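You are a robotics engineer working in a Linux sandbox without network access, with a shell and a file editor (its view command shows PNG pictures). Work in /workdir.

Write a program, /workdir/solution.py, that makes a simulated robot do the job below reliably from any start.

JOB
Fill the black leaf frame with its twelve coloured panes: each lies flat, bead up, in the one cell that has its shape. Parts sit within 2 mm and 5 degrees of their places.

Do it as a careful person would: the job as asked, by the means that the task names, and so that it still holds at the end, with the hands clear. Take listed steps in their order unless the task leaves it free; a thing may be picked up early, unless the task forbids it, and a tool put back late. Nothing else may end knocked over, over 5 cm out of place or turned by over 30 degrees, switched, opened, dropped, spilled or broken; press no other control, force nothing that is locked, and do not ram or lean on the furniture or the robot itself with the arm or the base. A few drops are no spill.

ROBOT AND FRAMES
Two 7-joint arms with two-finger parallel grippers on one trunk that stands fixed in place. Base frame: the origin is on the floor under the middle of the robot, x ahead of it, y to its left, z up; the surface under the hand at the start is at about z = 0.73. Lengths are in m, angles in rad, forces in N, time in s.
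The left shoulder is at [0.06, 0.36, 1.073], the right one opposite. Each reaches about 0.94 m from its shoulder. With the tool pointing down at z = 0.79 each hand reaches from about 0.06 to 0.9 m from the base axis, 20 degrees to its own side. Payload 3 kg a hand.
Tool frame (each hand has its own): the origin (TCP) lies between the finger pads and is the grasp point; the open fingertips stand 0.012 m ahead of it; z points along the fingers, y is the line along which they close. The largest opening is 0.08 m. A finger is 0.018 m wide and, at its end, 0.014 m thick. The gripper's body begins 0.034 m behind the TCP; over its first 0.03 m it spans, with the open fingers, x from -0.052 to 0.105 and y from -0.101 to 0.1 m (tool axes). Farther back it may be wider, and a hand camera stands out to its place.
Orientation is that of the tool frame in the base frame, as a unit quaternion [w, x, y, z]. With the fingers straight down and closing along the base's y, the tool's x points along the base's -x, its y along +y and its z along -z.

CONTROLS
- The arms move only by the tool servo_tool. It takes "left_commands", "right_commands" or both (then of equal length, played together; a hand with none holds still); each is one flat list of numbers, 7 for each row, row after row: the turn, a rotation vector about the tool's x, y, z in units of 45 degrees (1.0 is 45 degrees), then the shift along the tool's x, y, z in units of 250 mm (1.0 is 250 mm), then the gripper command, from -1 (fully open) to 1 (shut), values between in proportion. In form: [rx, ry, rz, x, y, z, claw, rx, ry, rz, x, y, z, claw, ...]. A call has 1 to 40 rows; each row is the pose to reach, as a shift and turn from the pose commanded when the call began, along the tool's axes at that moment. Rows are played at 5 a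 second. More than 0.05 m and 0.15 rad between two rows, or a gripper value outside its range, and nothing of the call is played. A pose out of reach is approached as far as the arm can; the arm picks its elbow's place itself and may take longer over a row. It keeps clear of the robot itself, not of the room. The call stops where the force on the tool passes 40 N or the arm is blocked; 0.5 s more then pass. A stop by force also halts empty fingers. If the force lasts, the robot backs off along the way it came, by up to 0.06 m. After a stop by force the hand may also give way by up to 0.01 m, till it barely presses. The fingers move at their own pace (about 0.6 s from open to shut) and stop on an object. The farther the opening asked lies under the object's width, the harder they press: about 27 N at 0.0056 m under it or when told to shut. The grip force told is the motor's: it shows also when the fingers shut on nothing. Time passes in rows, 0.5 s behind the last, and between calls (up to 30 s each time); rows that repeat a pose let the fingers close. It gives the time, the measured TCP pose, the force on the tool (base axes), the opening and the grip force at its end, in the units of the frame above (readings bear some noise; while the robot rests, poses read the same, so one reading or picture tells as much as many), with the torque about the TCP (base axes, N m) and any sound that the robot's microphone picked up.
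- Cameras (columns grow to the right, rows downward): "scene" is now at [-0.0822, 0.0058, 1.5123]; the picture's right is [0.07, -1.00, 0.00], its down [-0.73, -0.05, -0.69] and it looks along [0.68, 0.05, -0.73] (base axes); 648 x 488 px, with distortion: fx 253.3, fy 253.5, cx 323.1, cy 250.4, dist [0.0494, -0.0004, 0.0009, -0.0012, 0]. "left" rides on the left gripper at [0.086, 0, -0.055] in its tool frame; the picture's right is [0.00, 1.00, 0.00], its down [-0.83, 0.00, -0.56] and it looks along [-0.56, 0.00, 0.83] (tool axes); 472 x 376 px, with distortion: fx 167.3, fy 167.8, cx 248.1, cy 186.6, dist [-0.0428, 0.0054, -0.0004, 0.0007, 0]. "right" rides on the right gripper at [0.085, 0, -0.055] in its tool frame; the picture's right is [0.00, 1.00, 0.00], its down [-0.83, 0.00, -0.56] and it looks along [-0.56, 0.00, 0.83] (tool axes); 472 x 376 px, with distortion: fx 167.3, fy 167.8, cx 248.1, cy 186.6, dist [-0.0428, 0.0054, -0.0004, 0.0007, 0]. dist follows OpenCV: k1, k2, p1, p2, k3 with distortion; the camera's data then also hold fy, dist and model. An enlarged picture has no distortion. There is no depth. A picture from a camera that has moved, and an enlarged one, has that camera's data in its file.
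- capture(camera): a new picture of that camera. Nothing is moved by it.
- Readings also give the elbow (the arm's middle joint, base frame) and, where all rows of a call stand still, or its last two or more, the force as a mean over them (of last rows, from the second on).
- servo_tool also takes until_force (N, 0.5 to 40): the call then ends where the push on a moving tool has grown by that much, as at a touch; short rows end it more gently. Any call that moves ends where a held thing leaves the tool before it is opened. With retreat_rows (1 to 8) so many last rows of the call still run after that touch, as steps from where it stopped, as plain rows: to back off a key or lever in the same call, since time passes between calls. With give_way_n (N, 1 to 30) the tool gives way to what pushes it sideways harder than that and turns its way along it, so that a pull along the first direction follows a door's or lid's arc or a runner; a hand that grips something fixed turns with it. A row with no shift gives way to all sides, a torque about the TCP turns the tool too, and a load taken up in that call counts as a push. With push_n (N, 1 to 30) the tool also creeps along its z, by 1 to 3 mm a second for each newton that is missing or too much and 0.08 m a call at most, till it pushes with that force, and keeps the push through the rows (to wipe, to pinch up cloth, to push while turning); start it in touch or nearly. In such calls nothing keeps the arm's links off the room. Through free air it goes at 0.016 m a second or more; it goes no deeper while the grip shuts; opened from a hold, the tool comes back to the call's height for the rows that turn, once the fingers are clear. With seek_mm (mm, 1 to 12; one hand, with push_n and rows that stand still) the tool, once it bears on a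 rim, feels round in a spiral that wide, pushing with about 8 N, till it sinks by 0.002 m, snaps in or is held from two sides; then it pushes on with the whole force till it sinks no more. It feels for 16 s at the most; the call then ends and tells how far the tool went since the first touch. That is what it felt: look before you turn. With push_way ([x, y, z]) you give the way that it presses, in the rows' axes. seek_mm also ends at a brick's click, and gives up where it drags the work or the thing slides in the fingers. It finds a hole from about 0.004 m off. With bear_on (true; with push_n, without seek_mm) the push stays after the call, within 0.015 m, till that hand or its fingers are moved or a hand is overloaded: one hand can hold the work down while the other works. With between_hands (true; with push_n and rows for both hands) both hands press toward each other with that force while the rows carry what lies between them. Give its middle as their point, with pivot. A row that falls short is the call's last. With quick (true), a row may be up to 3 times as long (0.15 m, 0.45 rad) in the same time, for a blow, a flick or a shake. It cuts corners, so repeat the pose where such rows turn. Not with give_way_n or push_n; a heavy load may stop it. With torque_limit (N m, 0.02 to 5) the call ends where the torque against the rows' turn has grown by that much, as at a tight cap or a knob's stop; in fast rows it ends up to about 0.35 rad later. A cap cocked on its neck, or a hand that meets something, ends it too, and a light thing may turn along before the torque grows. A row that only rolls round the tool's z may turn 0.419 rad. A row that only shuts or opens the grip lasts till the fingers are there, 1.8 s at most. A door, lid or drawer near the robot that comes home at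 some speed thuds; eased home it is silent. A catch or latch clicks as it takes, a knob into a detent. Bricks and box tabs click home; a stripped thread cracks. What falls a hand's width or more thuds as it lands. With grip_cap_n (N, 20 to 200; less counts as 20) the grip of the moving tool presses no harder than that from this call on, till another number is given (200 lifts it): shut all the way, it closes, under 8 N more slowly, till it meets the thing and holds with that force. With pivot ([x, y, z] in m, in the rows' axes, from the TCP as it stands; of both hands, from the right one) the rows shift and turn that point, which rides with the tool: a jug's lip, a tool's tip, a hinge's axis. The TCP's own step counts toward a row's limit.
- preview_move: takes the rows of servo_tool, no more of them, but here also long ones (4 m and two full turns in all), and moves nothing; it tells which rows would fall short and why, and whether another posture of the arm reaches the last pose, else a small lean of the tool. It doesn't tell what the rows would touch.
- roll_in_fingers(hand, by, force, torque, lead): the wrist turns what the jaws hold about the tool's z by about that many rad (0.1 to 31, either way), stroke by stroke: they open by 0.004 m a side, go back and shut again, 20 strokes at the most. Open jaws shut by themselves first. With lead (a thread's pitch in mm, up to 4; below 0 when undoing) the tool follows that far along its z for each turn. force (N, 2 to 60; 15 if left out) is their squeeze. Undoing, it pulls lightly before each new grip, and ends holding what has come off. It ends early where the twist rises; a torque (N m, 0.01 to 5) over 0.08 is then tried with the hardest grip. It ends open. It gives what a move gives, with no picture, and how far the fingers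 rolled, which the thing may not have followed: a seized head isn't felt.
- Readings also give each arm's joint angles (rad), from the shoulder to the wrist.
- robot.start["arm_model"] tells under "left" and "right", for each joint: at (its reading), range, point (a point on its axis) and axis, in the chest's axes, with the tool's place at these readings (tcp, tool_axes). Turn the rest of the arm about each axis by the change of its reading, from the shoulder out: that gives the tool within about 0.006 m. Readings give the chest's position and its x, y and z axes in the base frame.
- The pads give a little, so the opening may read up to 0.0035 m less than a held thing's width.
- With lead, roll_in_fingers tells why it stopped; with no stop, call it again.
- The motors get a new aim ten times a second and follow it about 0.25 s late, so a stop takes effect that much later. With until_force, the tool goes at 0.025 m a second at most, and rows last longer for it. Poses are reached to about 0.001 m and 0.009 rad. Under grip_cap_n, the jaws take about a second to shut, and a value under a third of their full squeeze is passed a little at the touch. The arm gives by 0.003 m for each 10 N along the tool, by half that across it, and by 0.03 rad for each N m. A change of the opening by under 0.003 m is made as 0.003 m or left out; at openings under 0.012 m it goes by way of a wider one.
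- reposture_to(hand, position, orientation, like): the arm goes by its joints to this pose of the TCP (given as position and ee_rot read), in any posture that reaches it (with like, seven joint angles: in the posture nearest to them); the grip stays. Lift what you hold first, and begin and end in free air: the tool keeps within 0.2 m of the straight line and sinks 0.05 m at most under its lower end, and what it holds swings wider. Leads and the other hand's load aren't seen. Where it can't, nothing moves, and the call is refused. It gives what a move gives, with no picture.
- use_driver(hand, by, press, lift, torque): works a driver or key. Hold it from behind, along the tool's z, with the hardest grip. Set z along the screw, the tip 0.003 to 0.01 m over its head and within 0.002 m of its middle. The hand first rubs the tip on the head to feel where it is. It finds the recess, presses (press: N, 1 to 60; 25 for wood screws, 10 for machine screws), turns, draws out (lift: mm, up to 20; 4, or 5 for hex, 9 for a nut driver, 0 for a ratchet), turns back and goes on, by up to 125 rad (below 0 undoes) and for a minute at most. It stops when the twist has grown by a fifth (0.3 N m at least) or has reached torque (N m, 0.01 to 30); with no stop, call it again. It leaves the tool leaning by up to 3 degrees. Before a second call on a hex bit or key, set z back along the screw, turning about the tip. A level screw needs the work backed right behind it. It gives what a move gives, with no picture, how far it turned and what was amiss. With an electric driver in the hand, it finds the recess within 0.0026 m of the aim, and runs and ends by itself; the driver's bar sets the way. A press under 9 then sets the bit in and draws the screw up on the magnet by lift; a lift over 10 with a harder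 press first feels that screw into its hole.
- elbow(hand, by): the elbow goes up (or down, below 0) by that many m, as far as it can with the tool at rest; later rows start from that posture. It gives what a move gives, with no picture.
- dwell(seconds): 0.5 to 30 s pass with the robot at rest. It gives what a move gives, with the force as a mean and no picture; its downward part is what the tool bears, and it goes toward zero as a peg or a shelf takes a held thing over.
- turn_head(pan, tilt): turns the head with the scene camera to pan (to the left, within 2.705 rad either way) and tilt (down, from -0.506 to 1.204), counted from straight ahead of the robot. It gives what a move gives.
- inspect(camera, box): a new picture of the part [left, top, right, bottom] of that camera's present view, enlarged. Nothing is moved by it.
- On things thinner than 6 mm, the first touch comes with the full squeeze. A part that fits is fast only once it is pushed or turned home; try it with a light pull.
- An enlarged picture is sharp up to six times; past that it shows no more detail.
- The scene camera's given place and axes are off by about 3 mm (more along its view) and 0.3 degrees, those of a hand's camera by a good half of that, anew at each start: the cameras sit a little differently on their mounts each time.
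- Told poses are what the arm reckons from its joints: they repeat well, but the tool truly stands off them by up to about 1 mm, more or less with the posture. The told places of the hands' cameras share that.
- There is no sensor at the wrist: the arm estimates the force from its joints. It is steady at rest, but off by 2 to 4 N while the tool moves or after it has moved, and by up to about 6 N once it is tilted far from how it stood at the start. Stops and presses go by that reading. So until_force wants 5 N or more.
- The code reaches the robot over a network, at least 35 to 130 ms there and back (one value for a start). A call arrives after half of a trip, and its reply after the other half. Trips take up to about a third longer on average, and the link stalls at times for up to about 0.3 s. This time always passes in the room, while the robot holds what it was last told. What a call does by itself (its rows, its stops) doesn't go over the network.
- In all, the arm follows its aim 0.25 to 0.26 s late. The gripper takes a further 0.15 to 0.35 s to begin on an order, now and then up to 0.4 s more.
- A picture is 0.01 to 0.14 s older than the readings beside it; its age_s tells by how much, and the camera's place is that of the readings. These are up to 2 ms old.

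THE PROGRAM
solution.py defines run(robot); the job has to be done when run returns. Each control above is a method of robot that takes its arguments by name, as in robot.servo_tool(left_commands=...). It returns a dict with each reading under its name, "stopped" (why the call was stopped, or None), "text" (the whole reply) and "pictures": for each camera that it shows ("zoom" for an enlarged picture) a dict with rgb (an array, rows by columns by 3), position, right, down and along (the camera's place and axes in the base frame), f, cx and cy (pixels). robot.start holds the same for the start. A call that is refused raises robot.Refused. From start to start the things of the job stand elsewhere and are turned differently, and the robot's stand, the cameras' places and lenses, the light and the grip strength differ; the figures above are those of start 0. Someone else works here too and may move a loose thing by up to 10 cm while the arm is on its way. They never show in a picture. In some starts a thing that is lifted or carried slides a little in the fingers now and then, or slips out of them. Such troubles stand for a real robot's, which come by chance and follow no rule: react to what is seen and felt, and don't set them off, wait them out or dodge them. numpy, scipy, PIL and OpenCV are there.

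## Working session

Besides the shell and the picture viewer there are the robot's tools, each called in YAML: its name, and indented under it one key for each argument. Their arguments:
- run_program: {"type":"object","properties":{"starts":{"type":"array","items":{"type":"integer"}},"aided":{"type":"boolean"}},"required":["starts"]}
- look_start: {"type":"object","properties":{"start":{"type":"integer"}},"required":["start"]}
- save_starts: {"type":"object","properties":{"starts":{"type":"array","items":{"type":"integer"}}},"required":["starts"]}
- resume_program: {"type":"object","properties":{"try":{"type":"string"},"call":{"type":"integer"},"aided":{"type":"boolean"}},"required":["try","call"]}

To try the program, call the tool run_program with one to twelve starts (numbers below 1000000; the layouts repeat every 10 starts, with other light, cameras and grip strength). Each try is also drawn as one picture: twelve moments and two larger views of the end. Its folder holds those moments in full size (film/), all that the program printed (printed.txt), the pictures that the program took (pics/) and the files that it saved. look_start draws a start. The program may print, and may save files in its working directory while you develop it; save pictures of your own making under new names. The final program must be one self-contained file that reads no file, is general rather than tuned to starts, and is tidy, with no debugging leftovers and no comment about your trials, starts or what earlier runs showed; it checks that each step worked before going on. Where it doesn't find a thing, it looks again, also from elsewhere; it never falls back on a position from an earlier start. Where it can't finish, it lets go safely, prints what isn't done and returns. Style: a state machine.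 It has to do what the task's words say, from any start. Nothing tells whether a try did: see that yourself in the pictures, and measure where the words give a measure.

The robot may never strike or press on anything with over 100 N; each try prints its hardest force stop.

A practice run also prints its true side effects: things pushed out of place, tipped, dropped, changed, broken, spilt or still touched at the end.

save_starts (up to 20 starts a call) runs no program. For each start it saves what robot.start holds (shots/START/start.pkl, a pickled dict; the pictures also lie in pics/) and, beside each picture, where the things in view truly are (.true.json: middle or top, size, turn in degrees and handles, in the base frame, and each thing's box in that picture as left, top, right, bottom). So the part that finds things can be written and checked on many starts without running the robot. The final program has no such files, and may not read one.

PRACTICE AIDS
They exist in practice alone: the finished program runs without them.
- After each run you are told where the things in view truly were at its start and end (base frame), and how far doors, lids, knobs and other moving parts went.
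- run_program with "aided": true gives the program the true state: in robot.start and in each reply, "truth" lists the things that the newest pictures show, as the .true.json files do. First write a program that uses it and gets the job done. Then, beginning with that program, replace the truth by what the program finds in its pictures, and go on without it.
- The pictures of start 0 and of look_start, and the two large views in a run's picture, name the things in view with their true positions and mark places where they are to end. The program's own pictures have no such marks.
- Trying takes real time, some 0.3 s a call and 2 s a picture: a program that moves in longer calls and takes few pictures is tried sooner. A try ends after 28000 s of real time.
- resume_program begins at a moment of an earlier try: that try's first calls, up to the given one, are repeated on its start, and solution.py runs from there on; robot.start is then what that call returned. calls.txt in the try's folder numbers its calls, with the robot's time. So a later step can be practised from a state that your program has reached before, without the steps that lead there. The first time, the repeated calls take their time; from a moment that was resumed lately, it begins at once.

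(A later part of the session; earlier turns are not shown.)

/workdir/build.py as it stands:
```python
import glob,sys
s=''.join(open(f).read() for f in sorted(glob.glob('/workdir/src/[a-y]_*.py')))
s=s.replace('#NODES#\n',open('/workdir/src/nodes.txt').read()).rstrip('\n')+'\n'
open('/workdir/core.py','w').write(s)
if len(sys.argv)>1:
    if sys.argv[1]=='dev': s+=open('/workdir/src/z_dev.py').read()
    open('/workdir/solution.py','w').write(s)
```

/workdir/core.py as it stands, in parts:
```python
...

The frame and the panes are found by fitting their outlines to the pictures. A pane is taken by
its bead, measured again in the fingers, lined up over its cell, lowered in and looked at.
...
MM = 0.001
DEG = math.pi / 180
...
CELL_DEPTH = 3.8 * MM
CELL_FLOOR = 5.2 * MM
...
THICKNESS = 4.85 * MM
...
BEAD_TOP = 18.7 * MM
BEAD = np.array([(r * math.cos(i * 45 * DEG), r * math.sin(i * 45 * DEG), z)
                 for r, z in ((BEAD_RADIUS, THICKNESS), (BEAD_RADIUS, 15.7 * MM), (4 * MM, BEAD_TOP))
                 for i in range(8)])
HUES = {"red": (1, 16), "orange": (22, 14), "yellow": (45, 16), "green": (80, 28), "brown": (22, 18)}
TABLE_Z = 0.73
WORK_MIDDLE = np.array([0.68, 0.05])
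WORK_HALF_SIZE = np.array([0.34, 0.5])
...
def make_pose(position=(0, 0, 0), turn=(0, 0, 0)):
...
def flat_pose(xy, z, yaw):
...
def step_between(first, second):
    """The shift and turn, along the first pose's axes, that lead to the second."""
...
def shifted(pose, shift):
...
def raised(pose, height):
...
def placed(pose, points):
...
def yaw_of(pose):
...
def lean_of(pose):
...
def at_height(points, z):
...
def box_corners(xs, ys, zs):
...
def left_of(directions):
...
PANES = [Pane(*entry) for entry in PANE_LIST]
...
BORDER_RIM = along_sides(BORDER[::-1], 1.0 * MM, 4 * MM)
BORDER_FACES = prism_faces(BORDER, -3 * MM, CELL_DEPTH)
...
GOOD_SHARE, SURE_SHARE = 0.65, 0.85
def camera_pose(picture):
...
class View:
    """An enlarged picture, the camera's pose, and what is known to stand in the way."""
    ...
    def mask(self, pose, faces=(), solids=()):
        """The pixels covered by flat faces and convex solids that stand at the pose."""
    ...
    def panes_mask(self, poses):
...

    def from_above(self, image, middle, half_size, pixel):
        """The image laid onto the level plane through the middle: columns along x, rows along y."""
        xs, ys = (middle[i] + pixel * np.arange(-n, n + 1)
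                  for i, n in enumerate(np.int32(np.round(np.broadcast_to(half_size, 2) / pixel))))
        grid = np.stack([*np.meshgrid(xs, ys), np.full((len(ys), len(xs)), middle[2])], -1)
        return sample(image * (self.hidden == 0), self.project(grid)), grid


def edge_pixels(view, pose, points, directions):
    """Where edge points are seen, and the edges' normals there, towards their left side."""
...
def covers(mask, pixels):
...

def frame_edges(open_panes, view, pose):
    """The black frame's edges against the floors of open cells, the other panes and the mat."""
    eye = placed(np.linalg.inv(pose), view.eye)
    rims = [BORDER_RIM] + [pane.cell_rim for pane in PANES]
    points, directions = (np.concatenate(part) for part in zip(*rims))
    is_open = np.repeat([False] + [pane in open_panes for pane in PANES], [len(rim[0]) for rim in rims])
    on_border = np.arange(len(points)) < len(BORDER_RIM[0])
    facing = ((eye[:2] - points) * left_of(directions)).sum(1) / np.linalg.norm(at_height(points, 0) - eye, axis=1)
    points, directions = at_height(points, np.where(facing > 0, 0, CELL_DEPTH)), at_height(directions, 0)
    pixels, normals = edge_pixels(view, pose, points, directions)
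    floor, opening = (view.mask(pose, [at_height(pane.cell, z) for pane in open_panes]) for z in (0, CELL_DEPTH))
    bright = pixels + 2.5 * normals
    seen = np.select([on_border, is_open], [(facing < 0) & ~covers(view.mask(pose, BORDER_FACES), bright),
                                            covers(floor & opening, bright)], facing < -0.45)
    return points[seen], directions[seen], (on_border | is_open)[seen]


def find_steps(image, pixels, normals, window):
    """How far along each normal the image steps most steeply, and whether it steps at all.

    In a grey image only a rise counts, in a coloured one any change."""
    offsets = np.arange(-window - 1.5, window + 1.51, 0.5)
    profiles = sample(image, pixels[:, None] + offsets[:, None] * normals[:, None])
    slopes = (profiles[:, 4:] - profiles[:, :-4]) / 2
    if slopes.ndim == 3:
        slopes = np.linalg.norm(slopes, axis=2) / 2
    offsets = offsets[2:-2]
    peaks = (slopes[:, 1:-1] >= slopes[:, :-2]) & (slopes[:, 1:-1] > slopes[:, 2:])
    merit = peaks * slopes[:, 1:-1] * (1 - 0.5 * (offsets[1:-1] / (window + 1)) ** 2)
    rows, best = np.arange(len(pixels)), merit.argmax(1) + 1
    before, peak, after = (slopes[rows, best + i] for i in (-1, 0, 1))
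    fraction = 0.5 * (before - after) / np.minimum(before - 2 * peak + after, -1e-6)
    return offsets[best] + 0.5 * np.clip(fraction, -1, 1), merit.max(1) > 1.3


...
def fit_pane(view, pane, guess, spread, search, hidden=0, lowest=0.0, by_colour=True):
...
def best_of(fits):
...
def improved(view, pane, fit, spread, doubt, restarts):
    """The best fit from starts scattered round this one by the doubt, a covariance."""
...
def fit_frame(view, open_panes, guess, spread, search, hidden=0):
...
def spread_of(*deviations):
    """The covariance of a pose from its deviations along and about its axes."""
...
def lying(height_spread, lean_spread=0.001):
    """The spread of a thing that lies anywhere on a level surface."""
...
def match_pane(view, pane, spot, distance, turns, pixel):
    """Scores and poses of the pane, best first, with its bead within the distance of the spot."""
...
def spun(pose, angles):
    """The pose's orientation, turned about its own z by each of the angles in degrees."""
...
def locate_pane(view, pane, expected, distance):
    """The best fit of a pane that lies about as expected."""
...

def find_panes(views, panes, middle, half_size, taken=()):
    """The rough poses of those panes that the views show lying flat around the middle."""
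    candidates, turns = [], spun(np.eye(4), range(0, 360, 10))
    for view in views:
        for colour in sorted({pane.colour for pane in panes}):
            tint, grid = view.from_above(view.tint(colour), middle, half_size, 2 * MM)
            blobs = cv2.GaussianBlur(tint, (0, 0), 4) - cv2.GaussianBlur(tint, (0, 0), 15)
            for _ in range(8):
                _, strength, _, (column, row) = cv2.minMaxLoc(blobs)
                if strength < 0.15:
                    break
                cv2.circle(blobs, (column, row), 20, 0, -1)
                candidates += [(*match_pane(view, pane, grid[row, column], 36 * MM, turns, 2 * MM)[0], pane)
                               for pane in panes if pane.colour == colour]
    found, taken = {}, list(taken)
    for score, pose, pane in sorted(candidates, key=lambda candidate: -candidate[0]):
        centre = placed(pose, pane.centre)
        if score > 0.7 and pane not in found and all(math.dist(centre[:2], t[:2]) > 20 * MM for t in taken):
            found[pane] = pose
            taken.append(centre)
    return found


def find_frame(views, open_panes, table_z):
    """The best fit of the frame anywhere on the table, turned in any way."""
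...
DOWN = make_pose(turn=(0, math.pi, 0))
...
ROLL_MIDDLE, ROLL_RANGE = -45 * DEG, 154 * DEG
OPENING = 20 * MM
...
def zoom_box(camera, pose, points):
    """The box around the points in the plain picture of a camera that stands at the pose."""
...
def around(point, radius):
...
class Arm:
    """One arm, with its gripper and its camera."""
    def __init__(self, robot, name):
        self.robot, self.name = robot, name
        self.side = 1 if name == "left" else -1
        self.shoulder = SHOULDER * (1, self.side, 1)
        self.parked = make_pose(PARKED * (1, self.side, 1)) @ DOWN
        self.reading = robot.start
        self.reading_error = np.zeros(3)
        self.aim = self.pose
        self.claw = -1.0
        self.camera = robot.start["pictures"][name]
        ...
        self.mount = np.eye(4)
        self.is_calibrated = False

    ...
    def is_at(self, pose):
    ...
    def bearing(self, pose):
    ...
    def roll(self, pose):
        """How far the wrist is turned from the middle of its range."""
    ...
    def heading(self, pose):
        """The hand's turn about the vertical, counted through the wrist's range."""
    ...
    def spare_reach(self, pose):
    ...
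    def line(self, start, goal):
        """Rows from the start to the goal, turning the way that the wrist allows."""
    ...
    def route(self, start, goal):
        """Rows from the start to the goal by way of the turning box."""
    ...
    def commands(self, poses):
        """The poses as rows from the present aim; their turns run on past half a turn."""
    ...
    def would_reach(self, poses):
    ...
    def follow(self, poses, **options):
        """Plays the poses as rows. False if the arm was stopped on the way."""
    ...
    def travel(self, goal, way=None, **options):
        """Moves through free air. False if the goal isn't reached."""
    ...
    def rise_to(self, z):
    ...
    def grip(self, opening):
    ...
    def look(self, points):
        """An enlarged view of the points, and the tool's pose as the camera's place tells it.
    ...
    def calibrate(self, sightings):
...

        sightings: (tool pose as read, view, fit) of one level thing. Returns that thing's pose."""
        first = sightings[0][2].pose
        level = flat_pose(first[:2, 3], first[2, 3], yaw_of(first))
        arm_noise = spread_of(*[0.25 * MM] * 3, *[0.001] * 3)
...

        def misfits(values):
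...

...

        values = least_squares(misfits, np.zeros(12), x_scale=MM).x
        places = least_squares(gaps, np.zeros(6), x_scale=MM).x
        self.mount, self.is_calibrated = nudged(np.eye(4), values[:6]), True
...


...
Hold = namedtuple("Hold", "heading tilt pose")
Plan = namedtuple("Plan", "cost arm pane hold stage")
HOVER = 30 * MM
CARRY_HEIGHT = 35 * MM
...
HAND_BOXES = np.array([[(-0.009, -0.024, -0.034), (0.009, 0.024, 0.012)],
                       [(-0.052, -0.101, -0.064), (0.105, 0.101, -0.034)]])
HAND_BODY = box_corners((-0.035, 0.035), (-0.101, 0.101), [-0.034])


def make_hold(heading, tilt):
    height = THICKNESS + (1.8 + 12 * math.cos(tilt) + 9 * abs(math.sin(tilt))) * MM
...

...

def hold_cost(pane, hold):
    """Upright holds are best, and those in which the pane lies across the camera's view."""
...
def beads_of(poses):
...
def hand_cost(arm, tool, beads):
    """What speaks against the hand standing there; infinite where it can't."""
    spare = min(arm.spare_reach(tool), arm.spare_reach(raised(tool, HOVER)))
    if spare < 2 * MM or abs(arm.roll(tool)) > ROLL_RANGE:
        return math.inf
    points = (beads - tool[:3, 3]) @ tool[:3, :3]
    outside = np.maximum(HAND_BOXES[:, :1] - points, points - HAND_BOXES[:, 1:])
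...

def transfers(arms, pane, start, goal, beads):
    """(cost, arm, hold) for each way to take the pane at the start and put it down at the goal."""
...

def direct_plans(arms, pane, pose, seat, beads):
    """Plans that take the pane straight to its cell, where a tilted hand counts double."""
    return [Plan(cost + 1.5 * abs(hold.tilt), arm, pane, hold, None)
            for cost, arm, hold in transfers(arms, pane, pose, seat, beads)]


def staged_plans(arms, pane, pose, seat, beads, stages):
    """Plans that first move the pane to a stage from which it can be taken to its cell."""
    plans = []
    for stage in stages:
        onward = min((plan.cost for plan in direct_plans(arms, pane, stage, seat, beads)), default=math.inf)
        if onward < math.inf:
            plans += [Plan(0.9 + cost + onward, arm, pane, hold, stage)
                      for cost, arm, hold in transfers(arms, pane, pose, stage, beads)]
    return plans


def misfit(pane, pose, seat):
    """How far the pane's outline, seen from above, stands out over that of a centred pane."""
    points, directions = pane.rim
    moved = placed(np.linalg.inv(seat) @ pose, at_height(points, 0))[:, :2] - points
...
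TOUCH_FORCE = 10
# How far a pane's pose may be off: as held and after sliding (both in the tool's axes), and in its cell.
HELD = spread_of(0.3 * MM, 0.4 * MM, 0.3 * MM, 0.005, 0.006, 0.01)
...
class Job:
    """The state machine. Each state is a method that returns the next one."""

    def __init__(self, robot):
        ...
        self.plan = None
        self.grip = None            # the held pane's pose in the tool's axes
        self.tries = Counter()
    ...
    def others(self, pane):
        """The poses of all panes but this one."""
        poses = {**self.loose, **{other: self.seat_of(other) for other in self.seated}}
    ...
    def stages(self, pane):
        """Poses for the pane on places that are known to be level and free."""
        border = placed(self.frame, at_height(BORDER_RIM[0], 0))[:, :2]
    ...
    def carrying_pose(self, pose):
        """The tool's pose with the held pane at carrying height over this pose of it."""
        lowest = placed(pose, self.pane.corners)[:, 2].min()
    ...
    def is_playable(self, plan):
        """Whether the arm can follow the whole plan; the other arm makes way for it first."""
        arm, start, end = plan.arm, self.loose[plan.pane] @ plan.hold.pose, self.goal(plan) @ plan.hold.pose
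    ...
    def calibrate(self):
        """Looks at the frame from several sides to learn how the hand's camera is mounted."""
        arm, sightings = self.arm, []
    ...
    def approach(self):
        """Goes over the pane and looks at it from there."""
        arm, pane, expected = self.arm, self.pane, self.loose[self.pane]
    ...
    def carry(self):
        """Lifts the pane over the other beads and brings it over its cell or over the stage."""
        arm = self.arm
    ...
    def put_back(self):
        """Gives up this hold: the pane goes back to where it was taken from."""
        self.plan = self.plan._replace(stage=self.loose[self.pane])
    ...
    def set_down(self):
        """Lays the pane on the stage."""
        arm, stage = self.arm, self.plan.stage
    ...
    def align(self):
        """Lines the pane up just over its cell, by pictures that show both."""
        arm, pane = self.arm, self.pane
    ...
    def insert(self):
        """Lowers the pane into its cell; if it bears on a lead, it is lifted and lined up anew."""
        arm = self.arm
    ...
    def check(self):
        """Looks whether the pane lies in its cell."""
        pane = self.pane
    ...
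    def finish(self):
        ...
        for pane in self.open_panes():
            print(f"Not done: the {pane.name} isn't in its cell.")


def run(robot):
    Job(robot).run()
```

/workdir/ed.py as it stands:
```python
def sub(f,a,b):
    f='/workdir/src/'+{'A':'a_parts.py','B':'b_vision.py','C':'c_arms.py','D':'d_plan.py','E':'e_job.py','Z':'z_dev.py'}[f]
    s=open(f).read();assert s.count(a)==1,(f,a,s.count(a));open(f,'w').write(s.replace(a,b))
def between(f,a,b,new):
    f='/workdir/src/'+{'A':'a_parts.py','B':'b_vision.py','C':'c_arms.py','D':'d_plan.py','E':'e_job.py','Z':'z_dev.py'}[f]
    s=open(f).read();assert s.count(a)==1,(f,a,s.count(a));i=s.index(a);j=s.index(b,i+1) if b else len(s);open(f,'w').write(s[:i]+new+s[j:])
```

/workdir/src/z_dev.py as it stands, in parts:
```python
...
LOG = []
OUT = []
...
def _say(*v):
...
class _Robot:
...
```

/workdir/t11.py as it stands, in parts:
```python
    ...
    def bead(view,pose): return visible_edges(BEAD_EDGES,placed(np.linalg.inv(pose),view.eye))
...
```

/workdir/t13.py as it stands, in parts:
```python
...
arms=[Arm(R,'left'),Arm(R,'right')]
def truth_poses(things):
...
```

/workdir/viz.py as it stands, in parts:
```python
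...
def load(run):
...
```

```bash
cd /workdir && python - <<'E'
from ed import *
# ---- vision
between('B','def frame_edges(','def find_steps(','''def frame_edges(open_panes, view, pose):
    """The black frame's edges against the floors of the open cells and against the mat."""
    eye = placed(np.linalg.inv(pose), view.eye)
    points, directions = (np.concatenate(part) for part in zip(BORDER_RIM, *(pane.cell_rim for pane in open_panes)))
    on_border = np.arange(len(points)) < len(BORDER_RIM[0])
    facing = ((eye[:2] - points) * left_of(directions)).sum(1) > 0
    points, directions = at_height(points, np.where(facing, 0, CELL_DEPTH)), at_height(directions, 0)
    pixels, normals = edge_pixels(view, pose, points, directions)
    floor, opening = (view.mask(pose, [at_height(pane.cell, z) for pane in open_panes]) for z in (0, CELL_DEPTH))
    bright = pixels + 2.5 * normals
    seen = np.where(on_border, ~facing & ~covers(view.mask(pose, BORDER_FACES), bright), covers(floor & opening, bright))
    return points[seen], directions[seen], np.ones(seen.sum(), bool)


''')
sub('B','''    def from_above(self''','''    def discount(self, colour, poses):
        """Takes the panes at these known poses out of the colour's tint."""
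        alike = {pane: pose for pane, pose in poses.items() if abs(HUES[pane.colour][0] - HUES[colour][0]) < 10}
        margin = 1 + 2 * int(2 * MM * self.f / (self.eye[2] - TABLE_Z))
        self.tint(colour)[cv2.dilate(self.panes_mask(alike), np.ones((margin, margin))) > 0] = 0

    def from_above(self''')
between('B','def find_panes(','    found, taken = {}','''def locate_fallen_pane(view, pane, spot):
    """The best fit of a pane near the spot on the table that may lean on other things."""
    leans = [make_pose(turn=lean * DEG * np.array([math.cos(way), math.sin(way), 0]))
             for lean, count in ((0, 1), (17, 6), (34, 12)) for way in np.arange(count) * 2 * math.pi / count]
    turns = [turn for lean in leans for turn in spun(lean, range(0, 360, 12))]
    matches = [match for height in (5 * MM, 15 * MM)
               for match in match_pane(view, pane, spot + (0, 0, height), 35 * MM, turns, 2 * MM)[:15]]
    spread = lying(8 * MM, 0.3)
    fit = best_of([fit_pane(view, pane, pose, spread, 3 * MM, by_colour=by_colour)
                   for _, pose in matches for by_colour in (True, False)])
    return improved(view, pane, fit, spread, spread_of(2 * MM, 2 * MM, 3 * MM, 0.1, 0.1, 0.05), 80)


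def colour_patches(view, colour, middle, half_size):
    """Where patches of the colour lie around the middle, the strongest first."""
    tint, grid = view.from_above(view.tint(colour), middle, half_size, 2 * MM)
    blobs = cv2.GaussianBlur(tint, (0, 0), 4) - cv2.GaussianBlur(tint, (0, 0), 15)
    for _ in range(8):
        _, strength, _, (column, row) = cv2.minMaxLoc(blobs)
        if strength > 0.15:
            cv2.circle(blobs, (column, row), 20, 0, -1)
            yield grid[row, column]


def find_panes(views, panes, middle, half_size, taken=()):
    """The rough poses of those panes that the views show lying flat around the middle."""
    turns = spun(np.eye(4), range(0, 360, 10))
    candidates = [(*match_pane(view, pane, patch, 36 * MM, turns, 2 * MM)[0], pane)
                  for view in views for pane in panes for patch in colour_patches(view, pane.colour, middle, half_size)]
''')
# ---- arms
sub('C','''        sightings: (tool pose as read, view, fit) of one level thing. Returns that thing's pose."""''',
'''        sightings: (tool pose as read, view, fit) of one level thing.
        Returns that thing's pose, or None if the sightings don't agree."""''')
sub('C','''        places = least_squares(gaps''','''        self.miss = np.abs(misfits(values)).max()
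        if np.abs(misfits(values)).max() > 6:
            return None
        places = least_squares(gaps''')
# ---- planning
between('D','def make_hold(','def hold_cost(','''def make_hold(heading, tilt, set_back=0.0):
    height = THICKNESS + (1.8 + 12 * math.cos(tilt) + 9 * abs(math.sin(tilt))) * MM - set_back / 2
    pose = flat_pose((0, 0), height, heading) @ make_pose((set_back, 0, 0), (0, tilt, 0)) @ DOWN
    return Hold(heading, tilt, pose)


HOLDS = [make_hold((22.5 + 45 * i) * DEG, tilt * DEG) for i in range(8) for tilt in (0, -10, 10, 20, 30, 38, 45)]


def longest_hold(arm, pose):
    """The hold that reaches farthest. It may miss the bead's flats, so it only serves to fetch a pane."""
    return make_hold(arm.bearing(pose) + math.pi - yaw_of(pose), 47 * DEG, 3 * MM)


def over(pose, height):
    """The pane's pose, moved along its bead till it is higher by that much."""
    return pose @ make_pose((0, 0, height / pose[2, 2]))


''')
sub('D','''HAND_BODY = box''','''HAND_CORNERS = np.concatenate([box_corners(*box.T) for box in HAND_BOXES])
HAND_BODY = box''')
sub('D','''    if spare < 2 * MM or abs(arm.roll(tool)) > ROLL_RANGE:
        return math.inf
''','''    lowest = placed(tool, HAND_CORNERS)[:, 2].min() - TABLE_Z
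    if spare < 2 * MM or abs(arm.roll(tool)) > ROLL_RANGE or lowest < 2 * MM:
        return math.inf
''')
between('D','def transfers(','def direct_plans(','''def transfers(ways, pane, start, goal, beads):
    """(cost, arm, hold) for each of the ways that can take the pane from the start to the goal."""
    options = []
    for extra, arm, hold in ways:
        cost = extra + hold_cost(pane, hold) + hand_cost(arm, start @ hold.pose, beads)
        if cost < math.inf:
            cost += hand_cost(arm, goal @ hold.pose, beads)
        if cost < math.inf:
            turn = abs(arm.heading(goal @ hold.pose) - arm.heading(start @ hold.pose))
            options.append((cost + 0.03 * turn, arm, hold))
    return options


''')
between('D','def direct_plans(','def misfit(','''def direct_plans(arms, pane, pose, seat, beads):
    """Plans that take the pane straight to its cell, where a tilted hand counts double."""
    ways = [(1.5 * abs(hold.tilt), arm, hold) for arm in arms for hold in HOLDS]
    return [Plan(cost, arm, pane, hold, None) for cost, arm, hold in transfers(ways, pane, pose, seat, beads)]


def staged_plans(arms, pane, pose, seat, beads, stages):
    """Plans that first move the pane to a stage from which it can be taken to its cell."""
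    ways = [(0.9, arm, hold) for arm in arms for hold in HOLDS] + [(2.0, arm, longest_hold(arm, pose)) for arm in arms]
    ways = [(extra, arm, hold) for extra, arm, hold in ways if hand_cost(arm, pose @ hold.pose, beads) < math.inf]
    plans = []
    for stage in stages:
        onward = min((plan.cost for plan in direct_plans(arms, pane, stage, seat, beads)), default=math.inf)
        if onward < math.inf:
            plans += [Plan(cost + onward, arm, pane, hold, stage)
                      for cost, arm, hold in transfers(ways, pane, pose, stage, beads)]
    return plans


''')
E
cat > src/e_job.py <<'E'
# --------------------------------------------------------------------------------- the job
MOST_TRIES = 14
LINE_UP_HEIGHT = CELL_DEPTH + 2.5 * MM
ENTRY_HEIGHT = 1.6 * MM
TOUCH_FORCE = 10
LOOKOUTS = [(0.48, 0.2), (0.74, 0.2), (0.48, -0.2), (0.74, -0.2)]
# How far a pane's pose may be off: as held and after sliding (both in the tool's axes), and in its cell.
HELD = spread_of(0.3 * MM, 0.4 * MM, 0.3 * MM, 0.005, 0.006, 0.01)
SLID = spread_of(2.5 * MM, 0.5 * MM, 2.5 * MM, 0.01, 0.1, 0.04)
IN_CELL = spread_of(1 * MM, 1 * MM, 1.5 * MM, 0.05, 0.05, 0.03)


class Job:
    """The state machine. Each state is a method that returns the next one."""

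    def __init__(self, robot):
        self.robot = robot
        self.arms = [Arm(robot, "left"), Arm(robot, "right")]
        self.arm = None             # the arm over the table; the other one is parked
        self.frame = flat_pose(WORK_MIDDLE, TABLE_Z + CELL_FLOOR, 0)
        self.is_frame_known = False
        self.scene_error = None     # what the scene camera's places lack, once known
        self.loose = {}             # poses of the panes that aren't in yet, where known
        self.seated = set()
        self.vacated = []           # places on the table where panes have lain
        self.plan = None
        self.grip = None            # the held pane's pose in the tool's axes
        self.tries = Counter()      # by pane, and by pane and hold's heading
        self.searches = self.wide_searches()
        self.is_reviewed = False

    def run(self):
        state = self.choose
        while state:
            try:
                state = state()
            except self.robot.Refused as refusal:
                print(f"A call was refused: {refusal}")
                state = None if state == self.finish else self.finish
        for pane in self.open_panes():
            print(f"Not done: the {pane.name} isn't in its cell.")

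    # ---- what is known
    @property
    def pane(self):
        return self.plan.pane

    @property
    def table_z(self):
        return self.frame[2, 3] - CELL_FLOOR

    def seat_of(self, pane):
        return self.frame @ pane.seat

    def open_panes(self):
        return [pane for pane in PANES if pane not in self.seated]

    def missing_panes(self):
        return [pane for pane in self.open_panes() if pane not in self.loose]

    def others(self, pane):
        """The poses of all panes but this one."""
        poses = {**self.loose, **{other: self.seat_of(other) for other in PANES if other in self.seated}}
        return {other: pose for other, pose in poses.items() if other is not pane}

    def beads_around(self, pane):
        return beads_of(self.others(pane).values())

    def stages(self, pane):
        """Poses for the pane on places that are known to be level and free."""
        border = placed(self.frame, at_height(BORDER_RIM[0], 0))[:, :2]
        outlines = [placed(pose, at_height(other.rim[0], 0))[:, :2] for other, pose in self.others(pane).items()]
        taken = np.concatenate([border, *outlines])
        free = [xy for xy in self.vacated if np.linalg.norm(taken - xy, axis=1).min() > pane.radius + 15 * MM]
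        free.sort(key=lambda xy: math.hypot(xy[0], 2 * xy[1]))
        return [flat_pose(xy, self.table_z, yaw * DEG) for xy in free[:3] for yaw in range(0, 360, 30)]

    def wide_searches(self):
        return [self.survey, *(partial(self.sweep, xy) for xy in LOOKOUTS), self.survey]

    def renew_searches(self):
        """Lines up the ways to look for the next thing that goes missing, the nearest first."""
        self.searches = [partial(self.look_around, height) for height in (0.11, 0.16)] + self.wide_searches()

    # ---- looking
    def look_at(self, pane, *poses):
        return self.arm.look(np.concatenate([placed(pose, around(pane.centre, pane.radius + 10 * MM)) for pose in poses]))

    def find_things(self, views, middle, half_size):
        """Looks for the frame if it is lost. Returns the rough poses of the loose panes in view."""
        if not self.is_frame_known:
            fit = find_frame(views, self.open_panes(), self.table_z)
            self.note("find frame", fit.share, fit.count, fit.pose[:3, 3] / MM)
            if fit.share > GOOD_SHARE:
                self.frame = flat_pose(fit.pose[:2, 3], self.frame[2, 3], yaw_of(fit.pose))
                self.is_frame_known = True
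        seated = [placed(self.seat_of(pane), pane.centre) for pane in self.seated]
        return find_panes(views, self.open_panes(), middle, half_size, seated)

    def find_things_under_hand(self, half_size):
        """A missing pane whose shape isn't seen is supposed to be at a patch of its colour."""
        spot = np.r_[self.arm.aim[:2, 3], self.table_z]
        view, _ = self.arm.look(around(spot, 1.2 * half_size))
        self.loose = {**self.find_things([view], spot, half_size), **self.loose}
        for pane in self.missing_panes():
            view.discount(pane.colour, self.others(pane))
            patch = next(colour_patches(view, pane.colour, spot + (0, 0, 12 * MM), half_size), None)
            self.note("patch", patch)
            if patch is not None:
                self.loose[pane] = flat_pose(patch, patch[2], 0)

    def locate(self, view, pane, expected):
        fit = locate_pane(view, pane, expected, 20 * MM)
        self.note("look", fit.share, fit.count, step_between(expected, fit.pose) / MM)
        if fit.share < SURE_SHARE:
            view.discount(pane.colour, self.others(pane))
            fit = best_of([fit, locate_fallen_pane(view, pane, np.r_[expected[:2, 3], self.table_z])])
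            self.note("fallen", fit.share, fit.count, fit.pose[:3, 3] / MM, lean_of(fit.pose) / DEG)
        return fit

    def fit_frame_in(self, view, searches):
        held = {} if self.grip is None else {self.pane: self.arm.pose @ self.grip}
        hidden = view.panes_mask({**self.loose, **held})
        hidden |= view.mask(np.eye(4), solids=[placed(self.seat_of(pane), BEAD) for pane in self.seated])
        return best_of([fit_frame(view, self.open_panes(), self.frame, lying(1 * MM, 0.002), search, hidden)
                        for search in searches])

    def measure_frame(self, view):
        """Measures the frame in this view, or in a wider one if this one shows too little of it."""
        searches = (1 * MM, 2.5 * MM, 7 * MM)
        fit = self.fit_frame_in(view, searches)
        if fit.share < SURE_SHARE or fit.count < 70:
            self.note("  narrow", fit.share, fit.count)
            fit = best_of([fit, self.fit_frame_in(self.arm.look(around(self.frame[:3, 3], 0.09))[0], searches)])
        self.note("  frame", fit.share, fit.count, step_between(self.frame, fit.pose) / MM, np.sqrt(np.diag(fit.covariance))[:3] / MM)
        if fit.share > GOOD_SHARE:
            self.frame = fit.pose
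        return fit.share > GOOD_SHARE

    def measure_grip(self, view, tool):
        pane, guess, axes = self.pane, tool @ self.grip, np.kron(np.eye(2), self.grip[:3, :3])
        held, slid = axes.T @ HELD @ axes, axes.T @ SLID @ axes
        fit = fit_pane(view, pane, guess, held, 0.8 * MM, by_colour=False)
        if fit.share < SURE_SHARE:
            moved = best_of([fit, fit_pane(view, pane, guess, slid, 4 * MM)])
            moved = improved(view, pane, moved, slid, slid, 60)
            self.note("  slid?", fit.share, moved.share)
            fit = moved if moved.share > fit.share + 0.06 else fit
        self.note("  grip", fit.share, fit.count, (np.linalg.inv(tool) @ fit.pose)[:3, 3] / MM, axes @ step_between(guess, fit.pose) / MM)
        if fit.share > GOOD_SHARE:
            self.grip = np.linalg.inv(tool) @ fit.pose
        return fit.share > GOOD_SHARE

    def is_seated(self, view, pane):
        """Whether the pane's top is seen level, and where it is when the pane lies in its cell."""
        seat, top = self.seat_of(pane), at_height(pane.outline, THICKNESS)
        beads = view.mask(np.eye(4), solids=[placed(pose, BEAD) for pose in self.others(pane).values()])
        fit = best_of([fit_pane(view, pane, seat, IN_CELL, search, beads, CELL_DEPTH - 0.5 * MM, by_colour)
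                       for search, by_colour in ((1 * MM, False), (2 * MM, True))])
        eye, seen = placed(np.linalg.inv(seat), view.eye), placed(np.linalg.inv(seat) @ fit.pose, top)
        offset = np.linalg.norm(eye + (seen - eye) * (THICKNESS - eye[2]) / (seen - eye)[:, 2:] - top, axis=1).max()
        self.note("seated", PANES.index(pane), fit.share, fit.count, offset / MM, np.ptp(seen[:, 2]) / MM, (seen[:, 2].mean() - THICKNESS) / MM)
        return fit.share > 0.5 and offset < 2.2 * MM

    def note(self, *values):
        pass

    # ---- moving
    def rise_clear(self):
        return self.arm.rise_to(self.table_z + HOVER + BEAD_TOP)

    def park(self):
        for arm in self.arms:
            arm.rise_to(TABLE_Z + 0.06)
            if not arm.is_at(arm.parked):
                arm.travel(arm.parked, arm.route if arm is self.arm else arm.line)
        self.arm = None

    def use(self, arm):
        if arm is not self.arm:
            self.park()
            self.arm = arm
        arm.claw = 1 - OPENING / 0.04

    def hover(self, xy, height, heading=0.0, tilt=0.0):
        goal = flat_pose(xy, self.table_z + height, heading) @ make_pose(turn=(0, tilt, 0)) @ DOWN
        return self.rise_clear() and self.arm.travel(goal)

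    def let_go(self):
        self.arm.grip(OPENING)
        self.grip = None
        self.arm.travel(raised(self.arm.aim, HOVER), self.arm.line)

    def carrying_pose(self, pose):
        """The tool's pose with the held pane at carrying height over this pose of it."""
        lowest = placed(pose, self.pane.corners)[:, 2].min()
        return raised(pose, self.table_z + CARRY_HEIGHT - lowest) @ np.linalg.inv(self.grip)

    def goal(self, plan):
        return self.seat_of(plan.pane) if plan.stage is None else plan.stage

    def rank(self, plan):
        """Cheap plans near the hand go first, but before them panes that lie on other things."""
        pose = self.loose[plan.pane]
        return (plan.cost + 0.5 * (plan.arm is not self.arm) + 0.5 * math.dist(pose[:2, 3], plan.arm.aim[:2, 3])
                + 0.3 * self.tries[plan.pane, plan.hold.heading] - 5 * (pose[2, 3] > self.table_z + 4 * MM))

    def is_playable(self, plan):
        """Whether the arm can follow the whole plan; the other arm makes way for it first."""
        arm, poses = plan.arm, (self.loose[plan.pane], self.goal(plan))
        if self.arm not in (None, arm):
            self.park()
        start, end, over_start, over_end = (over(pose, height) @ plan.hold.pose for height in (0, HOVER) for pose in poses)
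        return arm.would_reach(arm.route(arm.aim, over_start) + [start, over_start]
                               + arm.route(over_start, over_end) + [end])

    # ---- states
    def choose(self):
        """Looks for what is missing; then picks the next pane, and the arm and the hold for it."""
        if self.searches and (self.missing_panes() or not self.is_frame_known):
            return self.searches.pop(0)
        if not self.is_frame_known:
            return self.finish
        plans = []
        for pane, pose in self.loose.items():
            if self.tries[pane] < MOST_TRIES:
                case = self.arms, pane, pose, self.seat_of(pane), self.beads_around(pane)
                direct = direct_plans(*case)
                is_easy = any(plan.cost + 0.3 * self.tries[pane, plan.hold.heading] < 1 for plan in direct)
                plans += direct if is_easy else direct + staged_plans(*case, self.stages(pane))
        self.plan = next(filter(self.is_playable, sorted(plans, key=self.rank)[:60]), None)
        if self.plan is None:
            return self.finish if self.is_reviewed or not self.seated else self.review
        self.use(self.plan.arm)
        return self.approach if self.arm.is_calibrated else self.calibrate

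    def survey(self):
        """Looks over the table with the scene camera."""
        self.park()
        camera = self.robot.start["pictures"]["scene"]
        (near, right), (far, left) = WORK_MIDDLE - WORK_HALF_SIZE, WORK_MIDDLE + WORK_HALF_SIZE
        boxes = [zoom_box(camera, camera_pose(camera), box_corners((near, far), strip, [TABLE_Z]))
                 for strip in ((right, WORK_MIDDLE[1] + 0.07), (WORK_MIDDLE[1] - 0.07, left))]
        views = [View(self.robot.inspect(camera="scene", box=box)["pictures"]["zoom"]) for box in boxes]
        if self.scene_error is not None:
            for view in views:
                view.pose = shifted(view.pose, self.scene_error)
        self.loose.update(self.find_things(views, (*WORK_MIDDLE, self.table_z), WORK_HALF_SIZE))
        return self.choose

    def look_around(self, height):
        """Looks down with the hand's camera from over the place where the hand is."""
        if self.arm:
            self.arm.rise_to(self.table_z + height)
            self.find_things_under_hand(0.15)
        return self.choose

    def sweep(self, xy):
        """Looks down with a hand's camera from a lookout."""
        self.use(self.arms[xy[1] < 0])
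        self.hover(xy, 0.2)
        self.find_things_under_hand(0.24)
        return self.choose

    def calibrate(self):
        """Looks at the frame from several sides to learn how the hand's camera is mounted."""
        arm, sightings = self.arm, []
        middle = arm.bearing(self.frame) + arm.side * ROLL_MIDDLE
        for turn, tilt in ((115, 0), (0, 0), (0, 30), (-115, 0)):
            self.hover(self.frame[:2, 3], 75 * MM, middle + arm.side * turn * DEG, tilt * DEG)
            view, _ = arm.look(around(self.frame[:3, 3], 0.075))
            fit = self.fit_frame_in(view, (3 * MM, 6 * MM, 14 * MM))
            self.note("calibrate", fit.share, fit.count, fit.pose[:3, 3] / MM)
            if fit.share > GOOD_SHARE:
                sightings.append((arm.pose, view, fit))
        rough, frame = self.frame, arm.calibrate(sightings) if len(sightings) >= 3 else None
        if frame is None:
            self.is_frame_known = False
            return self.choose if self.searches else self.finish
        self.frame = frame
        self.note("mount", step_between(np.eye(4), arm.mount) / MM, arm.camera_in_tool[:3, 3] / MM, arm.reading_error / MM, self.frame[:3, 3] / MM, arm.miss)
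        if self.scene_error is None:
            self.scene_error = frame[:3, 3] - rough[:3, 3]
            self.loose = {pane: shifted(pose, self.scene_error) for pane, pose in self.loose.items()}
            self.renew_searches()
        return self.choose

    def approach(self):
        """Goes over the pane and looks at it from there."""
        arm, pane, hold, expected = self.arm, self.pane, self.plan.hold, self.loose[self.pane]
        self.tries.update([pane, (pane, hold.heading)])
        if not (self.rise_clear() and arm.travel(over(expected, HOVER) @ hold.pose)):
            return self.choose
        view, _ = self.look_at(pane, expected)
        del self.loose[pane]
        if math.dist(expected[:2, 3], self.seat_of(pane)[:2, 3]) < 20 * MM and self.is_seated(view, pane):
            self.seated.add(pane)
            return self.choose
        fit = self.locate(view, pane, expected)
        if fit.share < GOOD_SHARE:
            return self.choose
        self.loose[pane] = fit.pose
        if not self.missing_panes():
            self.renew_searches()
        before, now = (hand_cost(arm, pose @ hold.pose, self.beads_around(pane)) for pose in (expected, fit.pose))
        change = np.abs(step_between(expected, fit.pose))
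        return self.grasp if now < before + 0.5 and change[:3].max() < 12 * MM and change[3:5].max() < 0.1 else self.choose

    def grasp(self):
        """Takes the pane by its bead."""
        arm, pose = self.arm, self.loose[self.pane]
        rows = [over(pose, height * MM) @ self.plan.hold.pose for height in (22, 14, 7, 3, 0, 0)]
        self.is_reviewed = False
        if not arm.follow(arm.line(arm.aim, rows[0]) + rows[1:], until_force=TOUCH_FORCE) or not arm.is_at(rows[-1]):
            return self.choose
        arm.grip(0)
        if not arm.holds_bead:
            arm.grip(OPENING)
            return self.choose
        self.grip = np.linalg.inv(arm.pose) @ pose
        self.grip[1, 3] = 0
        if abs(pose[2, 3] - self.table_z) < 1 * MM:
            self.vacated.append(pose[:2, 3])
        return self.carry

    def carry(self):
        """Lifts the pane over the other beads and brings it over its cell or over the stage."""
        arm = self.arm
        arrived = (arm.rise_to(self.carrying_pose(arm.pose @ self.grip)[2, 3]) and arm.holds_bead
                   and arm.travel(self.carrying_pose(self.goal(self.plan))))
        if not arm.holds_bead:
            return self.recover
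        if self.plan.stage is not None:
            return self.set_down
        return self.align if arrived else self.put_back

    def put_back(self):
        """Gives up this hold: the pane goes back to where it was taken from."""
        self.plan = self.plan._replace(stage=self.loose[self.pane])
        return self.carry

    def set_down(self):
        """Lays the pane on the stage."""
        arm = self.arm
        self.measure_grip(*self.look_at(self.pane, arm.pose @ self.grip))
        rows = [raised(self.plan.stage, height * MM) @ np.linalg.inv(self.grip) for height in (20, 12, 6, 3, 0, 0)]
        arm.follow(arm.line(arm.aim, rows[0]) + rows[1:], until_force=TOUCH_FORCE)
        if not arm.holds_bead:
            return self.recover
        self.loose[self.pane] = arm.pose @ self.grip
        self.let_go()
        return self.choose

    def recover(self):
        """The pane has slipped out of the fingers and has to be looked for."""
        del self.loose[self.pane]
        self.let_go()
        self.renew_searches()
        return self.choose

    def align(self):
        """Lines the pane up just over its cell, by pictures that show both."""
        arm, pane = self.arm, self.pane
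        for attempt in range(8):
            view, tool = self.look_at(pane, arm.pose @ self.grip, self.seat_of(pane))
            if not self.measure_grip(view, tool):
                return self.put_back
            self.is_frame_known = self.measure_frame(view)
            seat, in_hand = self.seat_of(pane), np.linalg.inv(self.grip)
            if not self.is_frame_known or hand_cost(arm, seat @ in_hand, self.beads_around(pane)) == math.inf:
                return self.put_back
            error = misfit(pane, tool @ self.grip, seat)
            self.note("align", error / MM, step_between(seat, tool @ self.grip) / MM)
            if attempt > 0 and error < (0.35 + 0.04 * attempt) * MM:
                break
            # The arm ignores very small steps, so each correction goes by way of a lift and a twist.
            goal = raised(seat, LINE_UP_HEIGHT) @ in_hand
            swing = raised(seat, LINE_UP_HEIGHT + 12 * MM) @ make_pose(turn=(0, 0, 0.05)) @ in_hand
            arm.follow(arm.line(arm.aim, swing) + [swing, raised(goal, 6 * MM), raised(goal, 3 * MM), goal, goal])
            if not arm.holds_bead:
                return self.recover
        return self.insert

    def insert(self):
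        """Lowers the pane into its cell; if it bears on a lead, it is lifted and lined up anew."""
        arm = self.arm
        start, way = arm.aim, LINE_UP_HEIGHT - ENTRY_HEIGHT
        is_free = arm.follow([raised(start, -part * way) for part in (0.5, 1, 1, 1)])
        lag = arm.pose[2, 3] - arm.aim[2, 3]
        self.note("insert", lag / MM, arm.reading[arm.name + "_force"])
        if not arm.holds_bead:
            return self.recover
        if lag > 1.1 * MM or not is_free:
            self.tries[self.pane] += 1
            arm.travel(raised(start, 10 * MM), arm.line)
            if not arm.holds_bead:
                return self.recover
            return self.align if self.tries[self.pane] % 3 else self.put_back
        arm.follow([raised(arm.aim, -ENTRY_HEIGHT)] * 2)
        self.note("floor", (arm.pose[2, 3] - arm.aim[2, 3]) / MM, arm.reading[arm.name + "_force"])
        self.let_go()
        del self.loose[self.pane]
        self.seated.add(self.pane)
        return self.check

    def check(self):
        """Looks whether the pane lies in its cell."""
        view, _ = self.look_at(self.pane, self.seat_of(self.pane))
        self.measure_frame(view)
        self.verify(view, self.pane)
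        return self.choose

    def verify(self, view, pane):
        if not self.is_seated(view, pane):
            self.seated.remove(pane)
            self.loose[pane] = self.seat_of(pane)

    def review(self):
        """Looks at the frame and at each pane in it once more."""
        self.use(self.arm or next(arm for arm in self.arms if arm.is_calibrated))
        self.hover(self.frame[:2, 3] + (0.03, 0), 0.09)
        self.is_frame_known = self.measure_frame(self.arm.look(around(self.frame[:3, 3], 0.09))[0])
        if self.is_frame_known:
            for pane in [pane for pane in PANES if pane in self.seated]:
                self.verify(self.look_at(pane, self.seat_of(pane))[0], pane)
            self.is_reviewed = True
            self.renew_searches()
        return self.choose

    def finish(self):
        """Lays down what is still held and moves the hands clear."""
        if self.grip is not None:
            lowest = placed(self.arm.pose @ self.grip, self.pane.corners)[:, 2].min()
            self.arm.travel(raised(self.arm.aim, self.table_z - lowest), self.arm.line, until_force=TOUCH_FORCE)
            self.let_go()
        self.park()


def run(robot):
    Job(robot).run()
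E
python - <<'E'
from ed import *
between('Z','def run(robot):','',"""DROP = 0.0
def _dropping_carry(self):
    arm = self.arm
    if self.plan.stage is None and self.tries[self.pane] < 4 and RNG.random() < DROP:
        arm.rise_to(self.carrying_pose(arm.pose @ self.grip)[2, 3])
        rows = arm.route(arm.aim, self.carrying_pose(self.goal(self.plan)))
        if len(rows) > 25: arm.follow(rows[:-20]); rows = rows[-20:]
        rows = rows + [rows[-1]]
        k = int(RNG.uniform(0.3, 1) * (len(rows) - 2))
        rows = rows[:k + 4]
        c = arm.commands(rows)
        for i in range(k, len(rows)): c[arm.name + "_commands"][7 * i + 6] = 0.55
        arm.claw = 0.55
        arm.reading = self.robot.servo_tool(**c)
        arm.aim = arm.pose if arm.reading["stopped"] else rows[-1]
        _say("   FORCED DROP", arm.pose[:3, 3] / MM)
        return self.recover
    return _carry(self)
_carry = Job.carry
_dropping_carry.__name__ = "carry"
Job.carry = _dropping_carry
def run(robot):
    global _job, RNG
    RNG = np.random.default_rng(int(robot.start["pictures"]["scene"]["rgb"].sum()))
    r = _Robot(robot)
    j = _job = Job(r)
    j.note = lambda *v: _say("  ", *v)
    state = j.choose
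    count = Counter()
    try:
        while state:
            j.state = getattr(state, "func", state).__name__; count[j.state] += 1
            p = j.plan
            _say(j.state, "call", r.n, "t", r.t, "cpu", time.process_time(), *(("pane", PANES.index(p.pane), p.arm.name, "h", round(p.hold.heading / DEG), "tilt", round(p.hold.tilt / DEG), "cost", p.cost, "" if p.stage is None else p.stage[:2, 3]) if p and j.state == "approach" else ()))
            state = state()
        if FINAL_SURVEY:
            j.state = "survey"; j.is_frame_known = False; j.survey()
    except Exception:
        OUT.append(traceback.format_exc()); print(traceback.format_exc()[-600:])
    open("log.txt", "w").write("\\n".join(OUT) + "\\n")
    pickle.dump(LOG, open("log.pkl", "wb"))
    print("open", [PANES.index(p) for p in j.open_panes()], {k: v for k, v in count.items() if k in ("survey", "approach", "look_around", "sweep", "recover", "insert", "check", "put_back", "set_down", "review")})
FINAL_SURVEY = True
""")
E
python build.py && python t_survey.py 2>&1 | tail -12
```

```text
(no output)
```

```bash
cd /workdir && cat t_survey.py | head -40; ls runs; cat > t17.py <<'E'
import time
from t13 import *
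for s in (7,8):
    d=json.load(open(glob.glob(f'/workdir/shots/{s}/pics/*scene.true.json')[0]))
    T=truth_poses(d['things']);p=T[11];a=arms[1]
    h=longest_hold(a,p);t=p@h.pose
    print(s,a.spare_reach(t)/MM,a.spare_reach(raised(t,HOVER))/MM,a.roll(t)/DEG,(placed(t,HAND_CORNERS)[:,2].min()-TABLE_Z)/MM, h.heading/DEG%45, h.pose[:3,3]/MM)
    frame=flat_pose((.6795,.01),.7362,-math.pi/2)
    t0=time.time()
    st=[flat_pose(T[k][:2,3],.73,y*DEG) for k in (9,10,8) for y in range(0,360,30)]
    P=staged_plans(arms,PANES[11],p,frame@PANES[11].seat,beads_of([frame@q.seat for q in PANES[:11]]),st)
    print(len(P),min((x.cost,x.arm.name) for x in P),time.time()-t0)
E
python t17.py
```

```text
import pickle,json,glob,sys,time
import core
from core import *
def truth(n):
    T=json.load(open(f'shots/{n}/pics/000_scene.true.json'))['things']
    return [t for t in T if t['name']=='leaf pane'],[t for t in T if t['name']=='leaf frame']
for n in map(int,sys.argv[1:]):
    L=pickle.load(open(f'runs/006_start{n}/geo.pkl','rb'))
    V=[View(l['pic']) for l in L if l['tag']=='scene']
    t1=time.time()
    P=find_panes(V,PANES,(*WORK_MIDDLE,TABLE_Z),WORK_HALF_SIZE);t2=time.time()
    TP,TF=truth(n);s=''
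    for k,p in enumerate(PANES):
        if p not in P: s+=f' {k}:MISSING';continue
        c=placed(P[p],p.centre)[:2]
        d=[np.hypot(*(np.array(t['centre'][:2])-c)) for t in TP];j=int(np.argmin(d))
        sc=max(match_pane(v,p,P[p][:3,3],0.004,spun(P[p],[0]),0.002)[0][0] for v in V)
        s+=f" {k}{'' if j==k else '->%d'%j}:{d[j]*1000:.0f}/{wrapped(yaw_of(P[p])-TP[j]['yaw']*DEG)/DEG:.0f}/{sc*100:.0f}"
    print(n,len(TP),f'{t2-t1:.0f}s',s)
002_start0
003_start2
004_start2
005_start0
006_start0
006_start11
006_start16
006_start19
006_start3
006_start4
006_start5
006_start7
006_start8
007_start0
008_start0
009_start0
010_start21
010_start27
010_start34
7 -1.9525601580102636 7.730583801676794 135.0 5.073715393250633 42.56677473874929 [ 0.12736508  2.99729514 19.91616364]Traceback (most recent call last):
  File "/workdir/t17.py", line 12, in <module>
    print(len(P),min((x.cost,x.arm.name) for x in P),time.time()-t0)
                 ~~~^^^^^^^^^^^^^^^^^^^^^^^^^^^^^^^^
ValueError: min() iterable argument is empty
```

```bash
cd /workdir && ls runs/010_start21/film runs/010_start21 | head -40; python - <<'E'
import json
for s in (7,17):
    d=json.load(open(f'/workdir/shots/{s}/pics/000_scene.true.json'))
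    print([t['centre'] for t in d['things'] if 'pane' in t['name']][-1])
from PIL import Image
a=Image.open('/workdir/start0/pics/000_right.png');b=Image.open('/workdir/start0/pics/000_left.png');print(a.size)
E
```

```text
runs/010_start21:
calls.txt
film
film.png
log.pkl
log.txt
pics
printed.txt
solution.py

runs/010_start21/film:
00_0s.png
01_29s.png
02_55s.png
03_80s.png
04_103s.png
05_124s.png
06_155s.png
07_182s.png
08_237s.png
09_281s.png
10_357s.png
11_417s.png
[0.922, -0.219, 0.74]
[0.922, -0.219, 0.74]
(472, 376)
```

View /workdir/runs/010_start21/film.png

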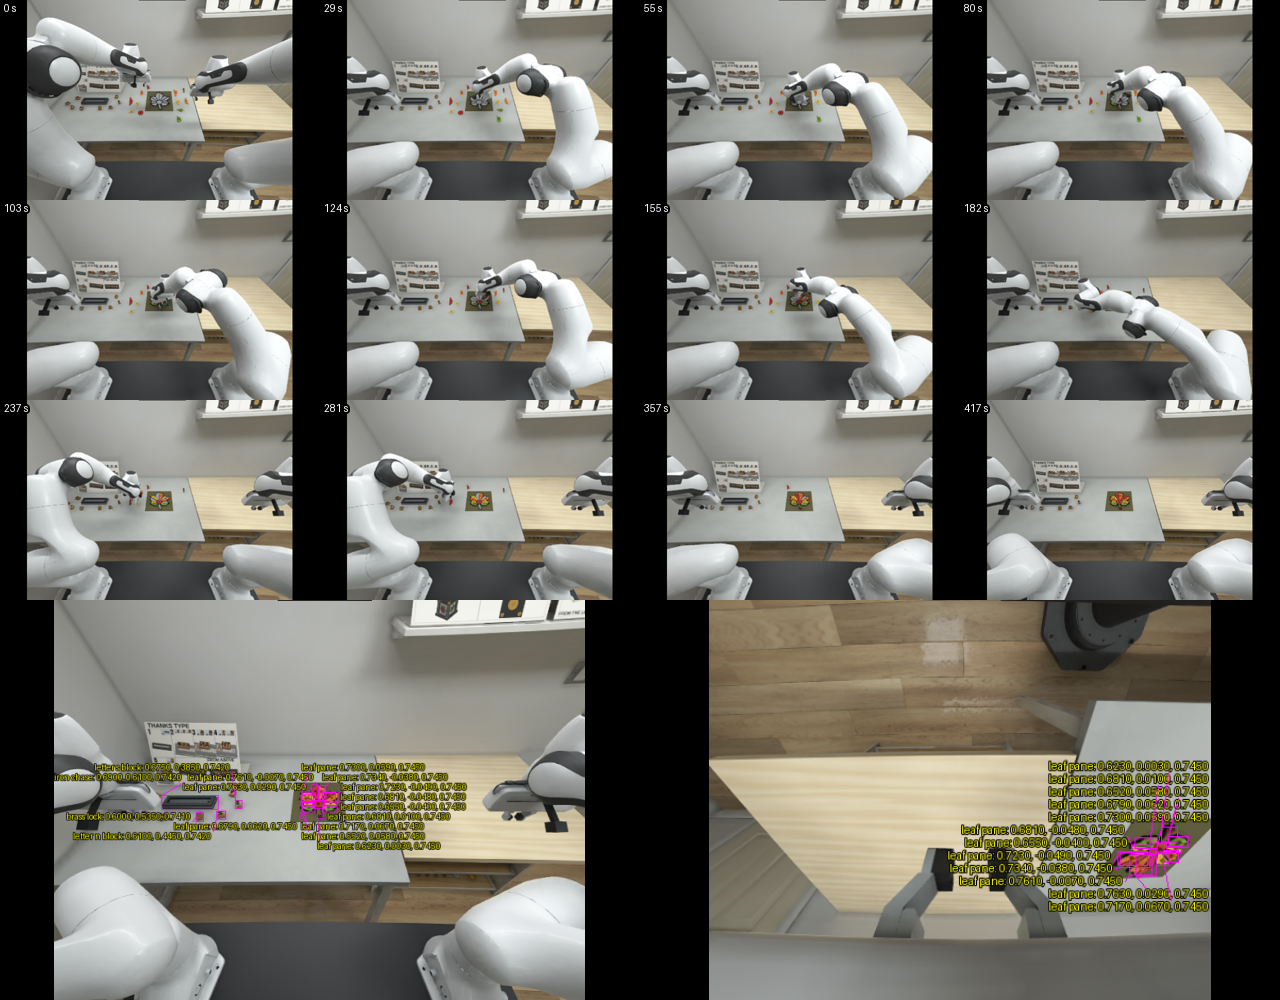

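```bash
cd /workdir && python - <<'E'
from ed import *
sub('D',' * MM - set_back / 2\n',' * MM\n')
sub('D','47 * DEG, 3 * MM)','47 * DEG, 8 * MM)')
sub('Z','DROP = 0.0','DROP = 0.5')
E
python build.py && python t17.py && python t_survey.py 3 7 && python build.py dev
```

```text
7 3.2590689229022862 12.949948637896446 135.0 6.573715393250579 42.56677473874929 [ 0.33964023  7.99278703 21.41616364]
24 (np.float64(4.040854175734978), 'right') 0.5296156406402588
8 6.262552310849934 15.994810083020727 135.0 6.573715393250579 33.25707289971541 [ 1.62816713  7.83256483 21.41616364]
21 (np.float64(3.845474005126574), 'right') 0.6132407188415527
3 12 13s  0:9/3/92 1:6/-1/95 2:6/-4/89 3:7/0/93 4:4/-5/82 5:8/-4/85 6:6/2/94 7:11/-2/93 8:6/3/94 9:8/-3/92 10:4/0/97 11:5/-1/84
7 12 15s  0:13/3/92 1:13/-0/96 2:16/-4/90 3:16/2/90 4:13/-2/93 5:12/1/93 6:15/1/95 7:14/-1/95 8:10/-3/92 9:11/3/89 10:8/1/95 11:13/-2/81
```

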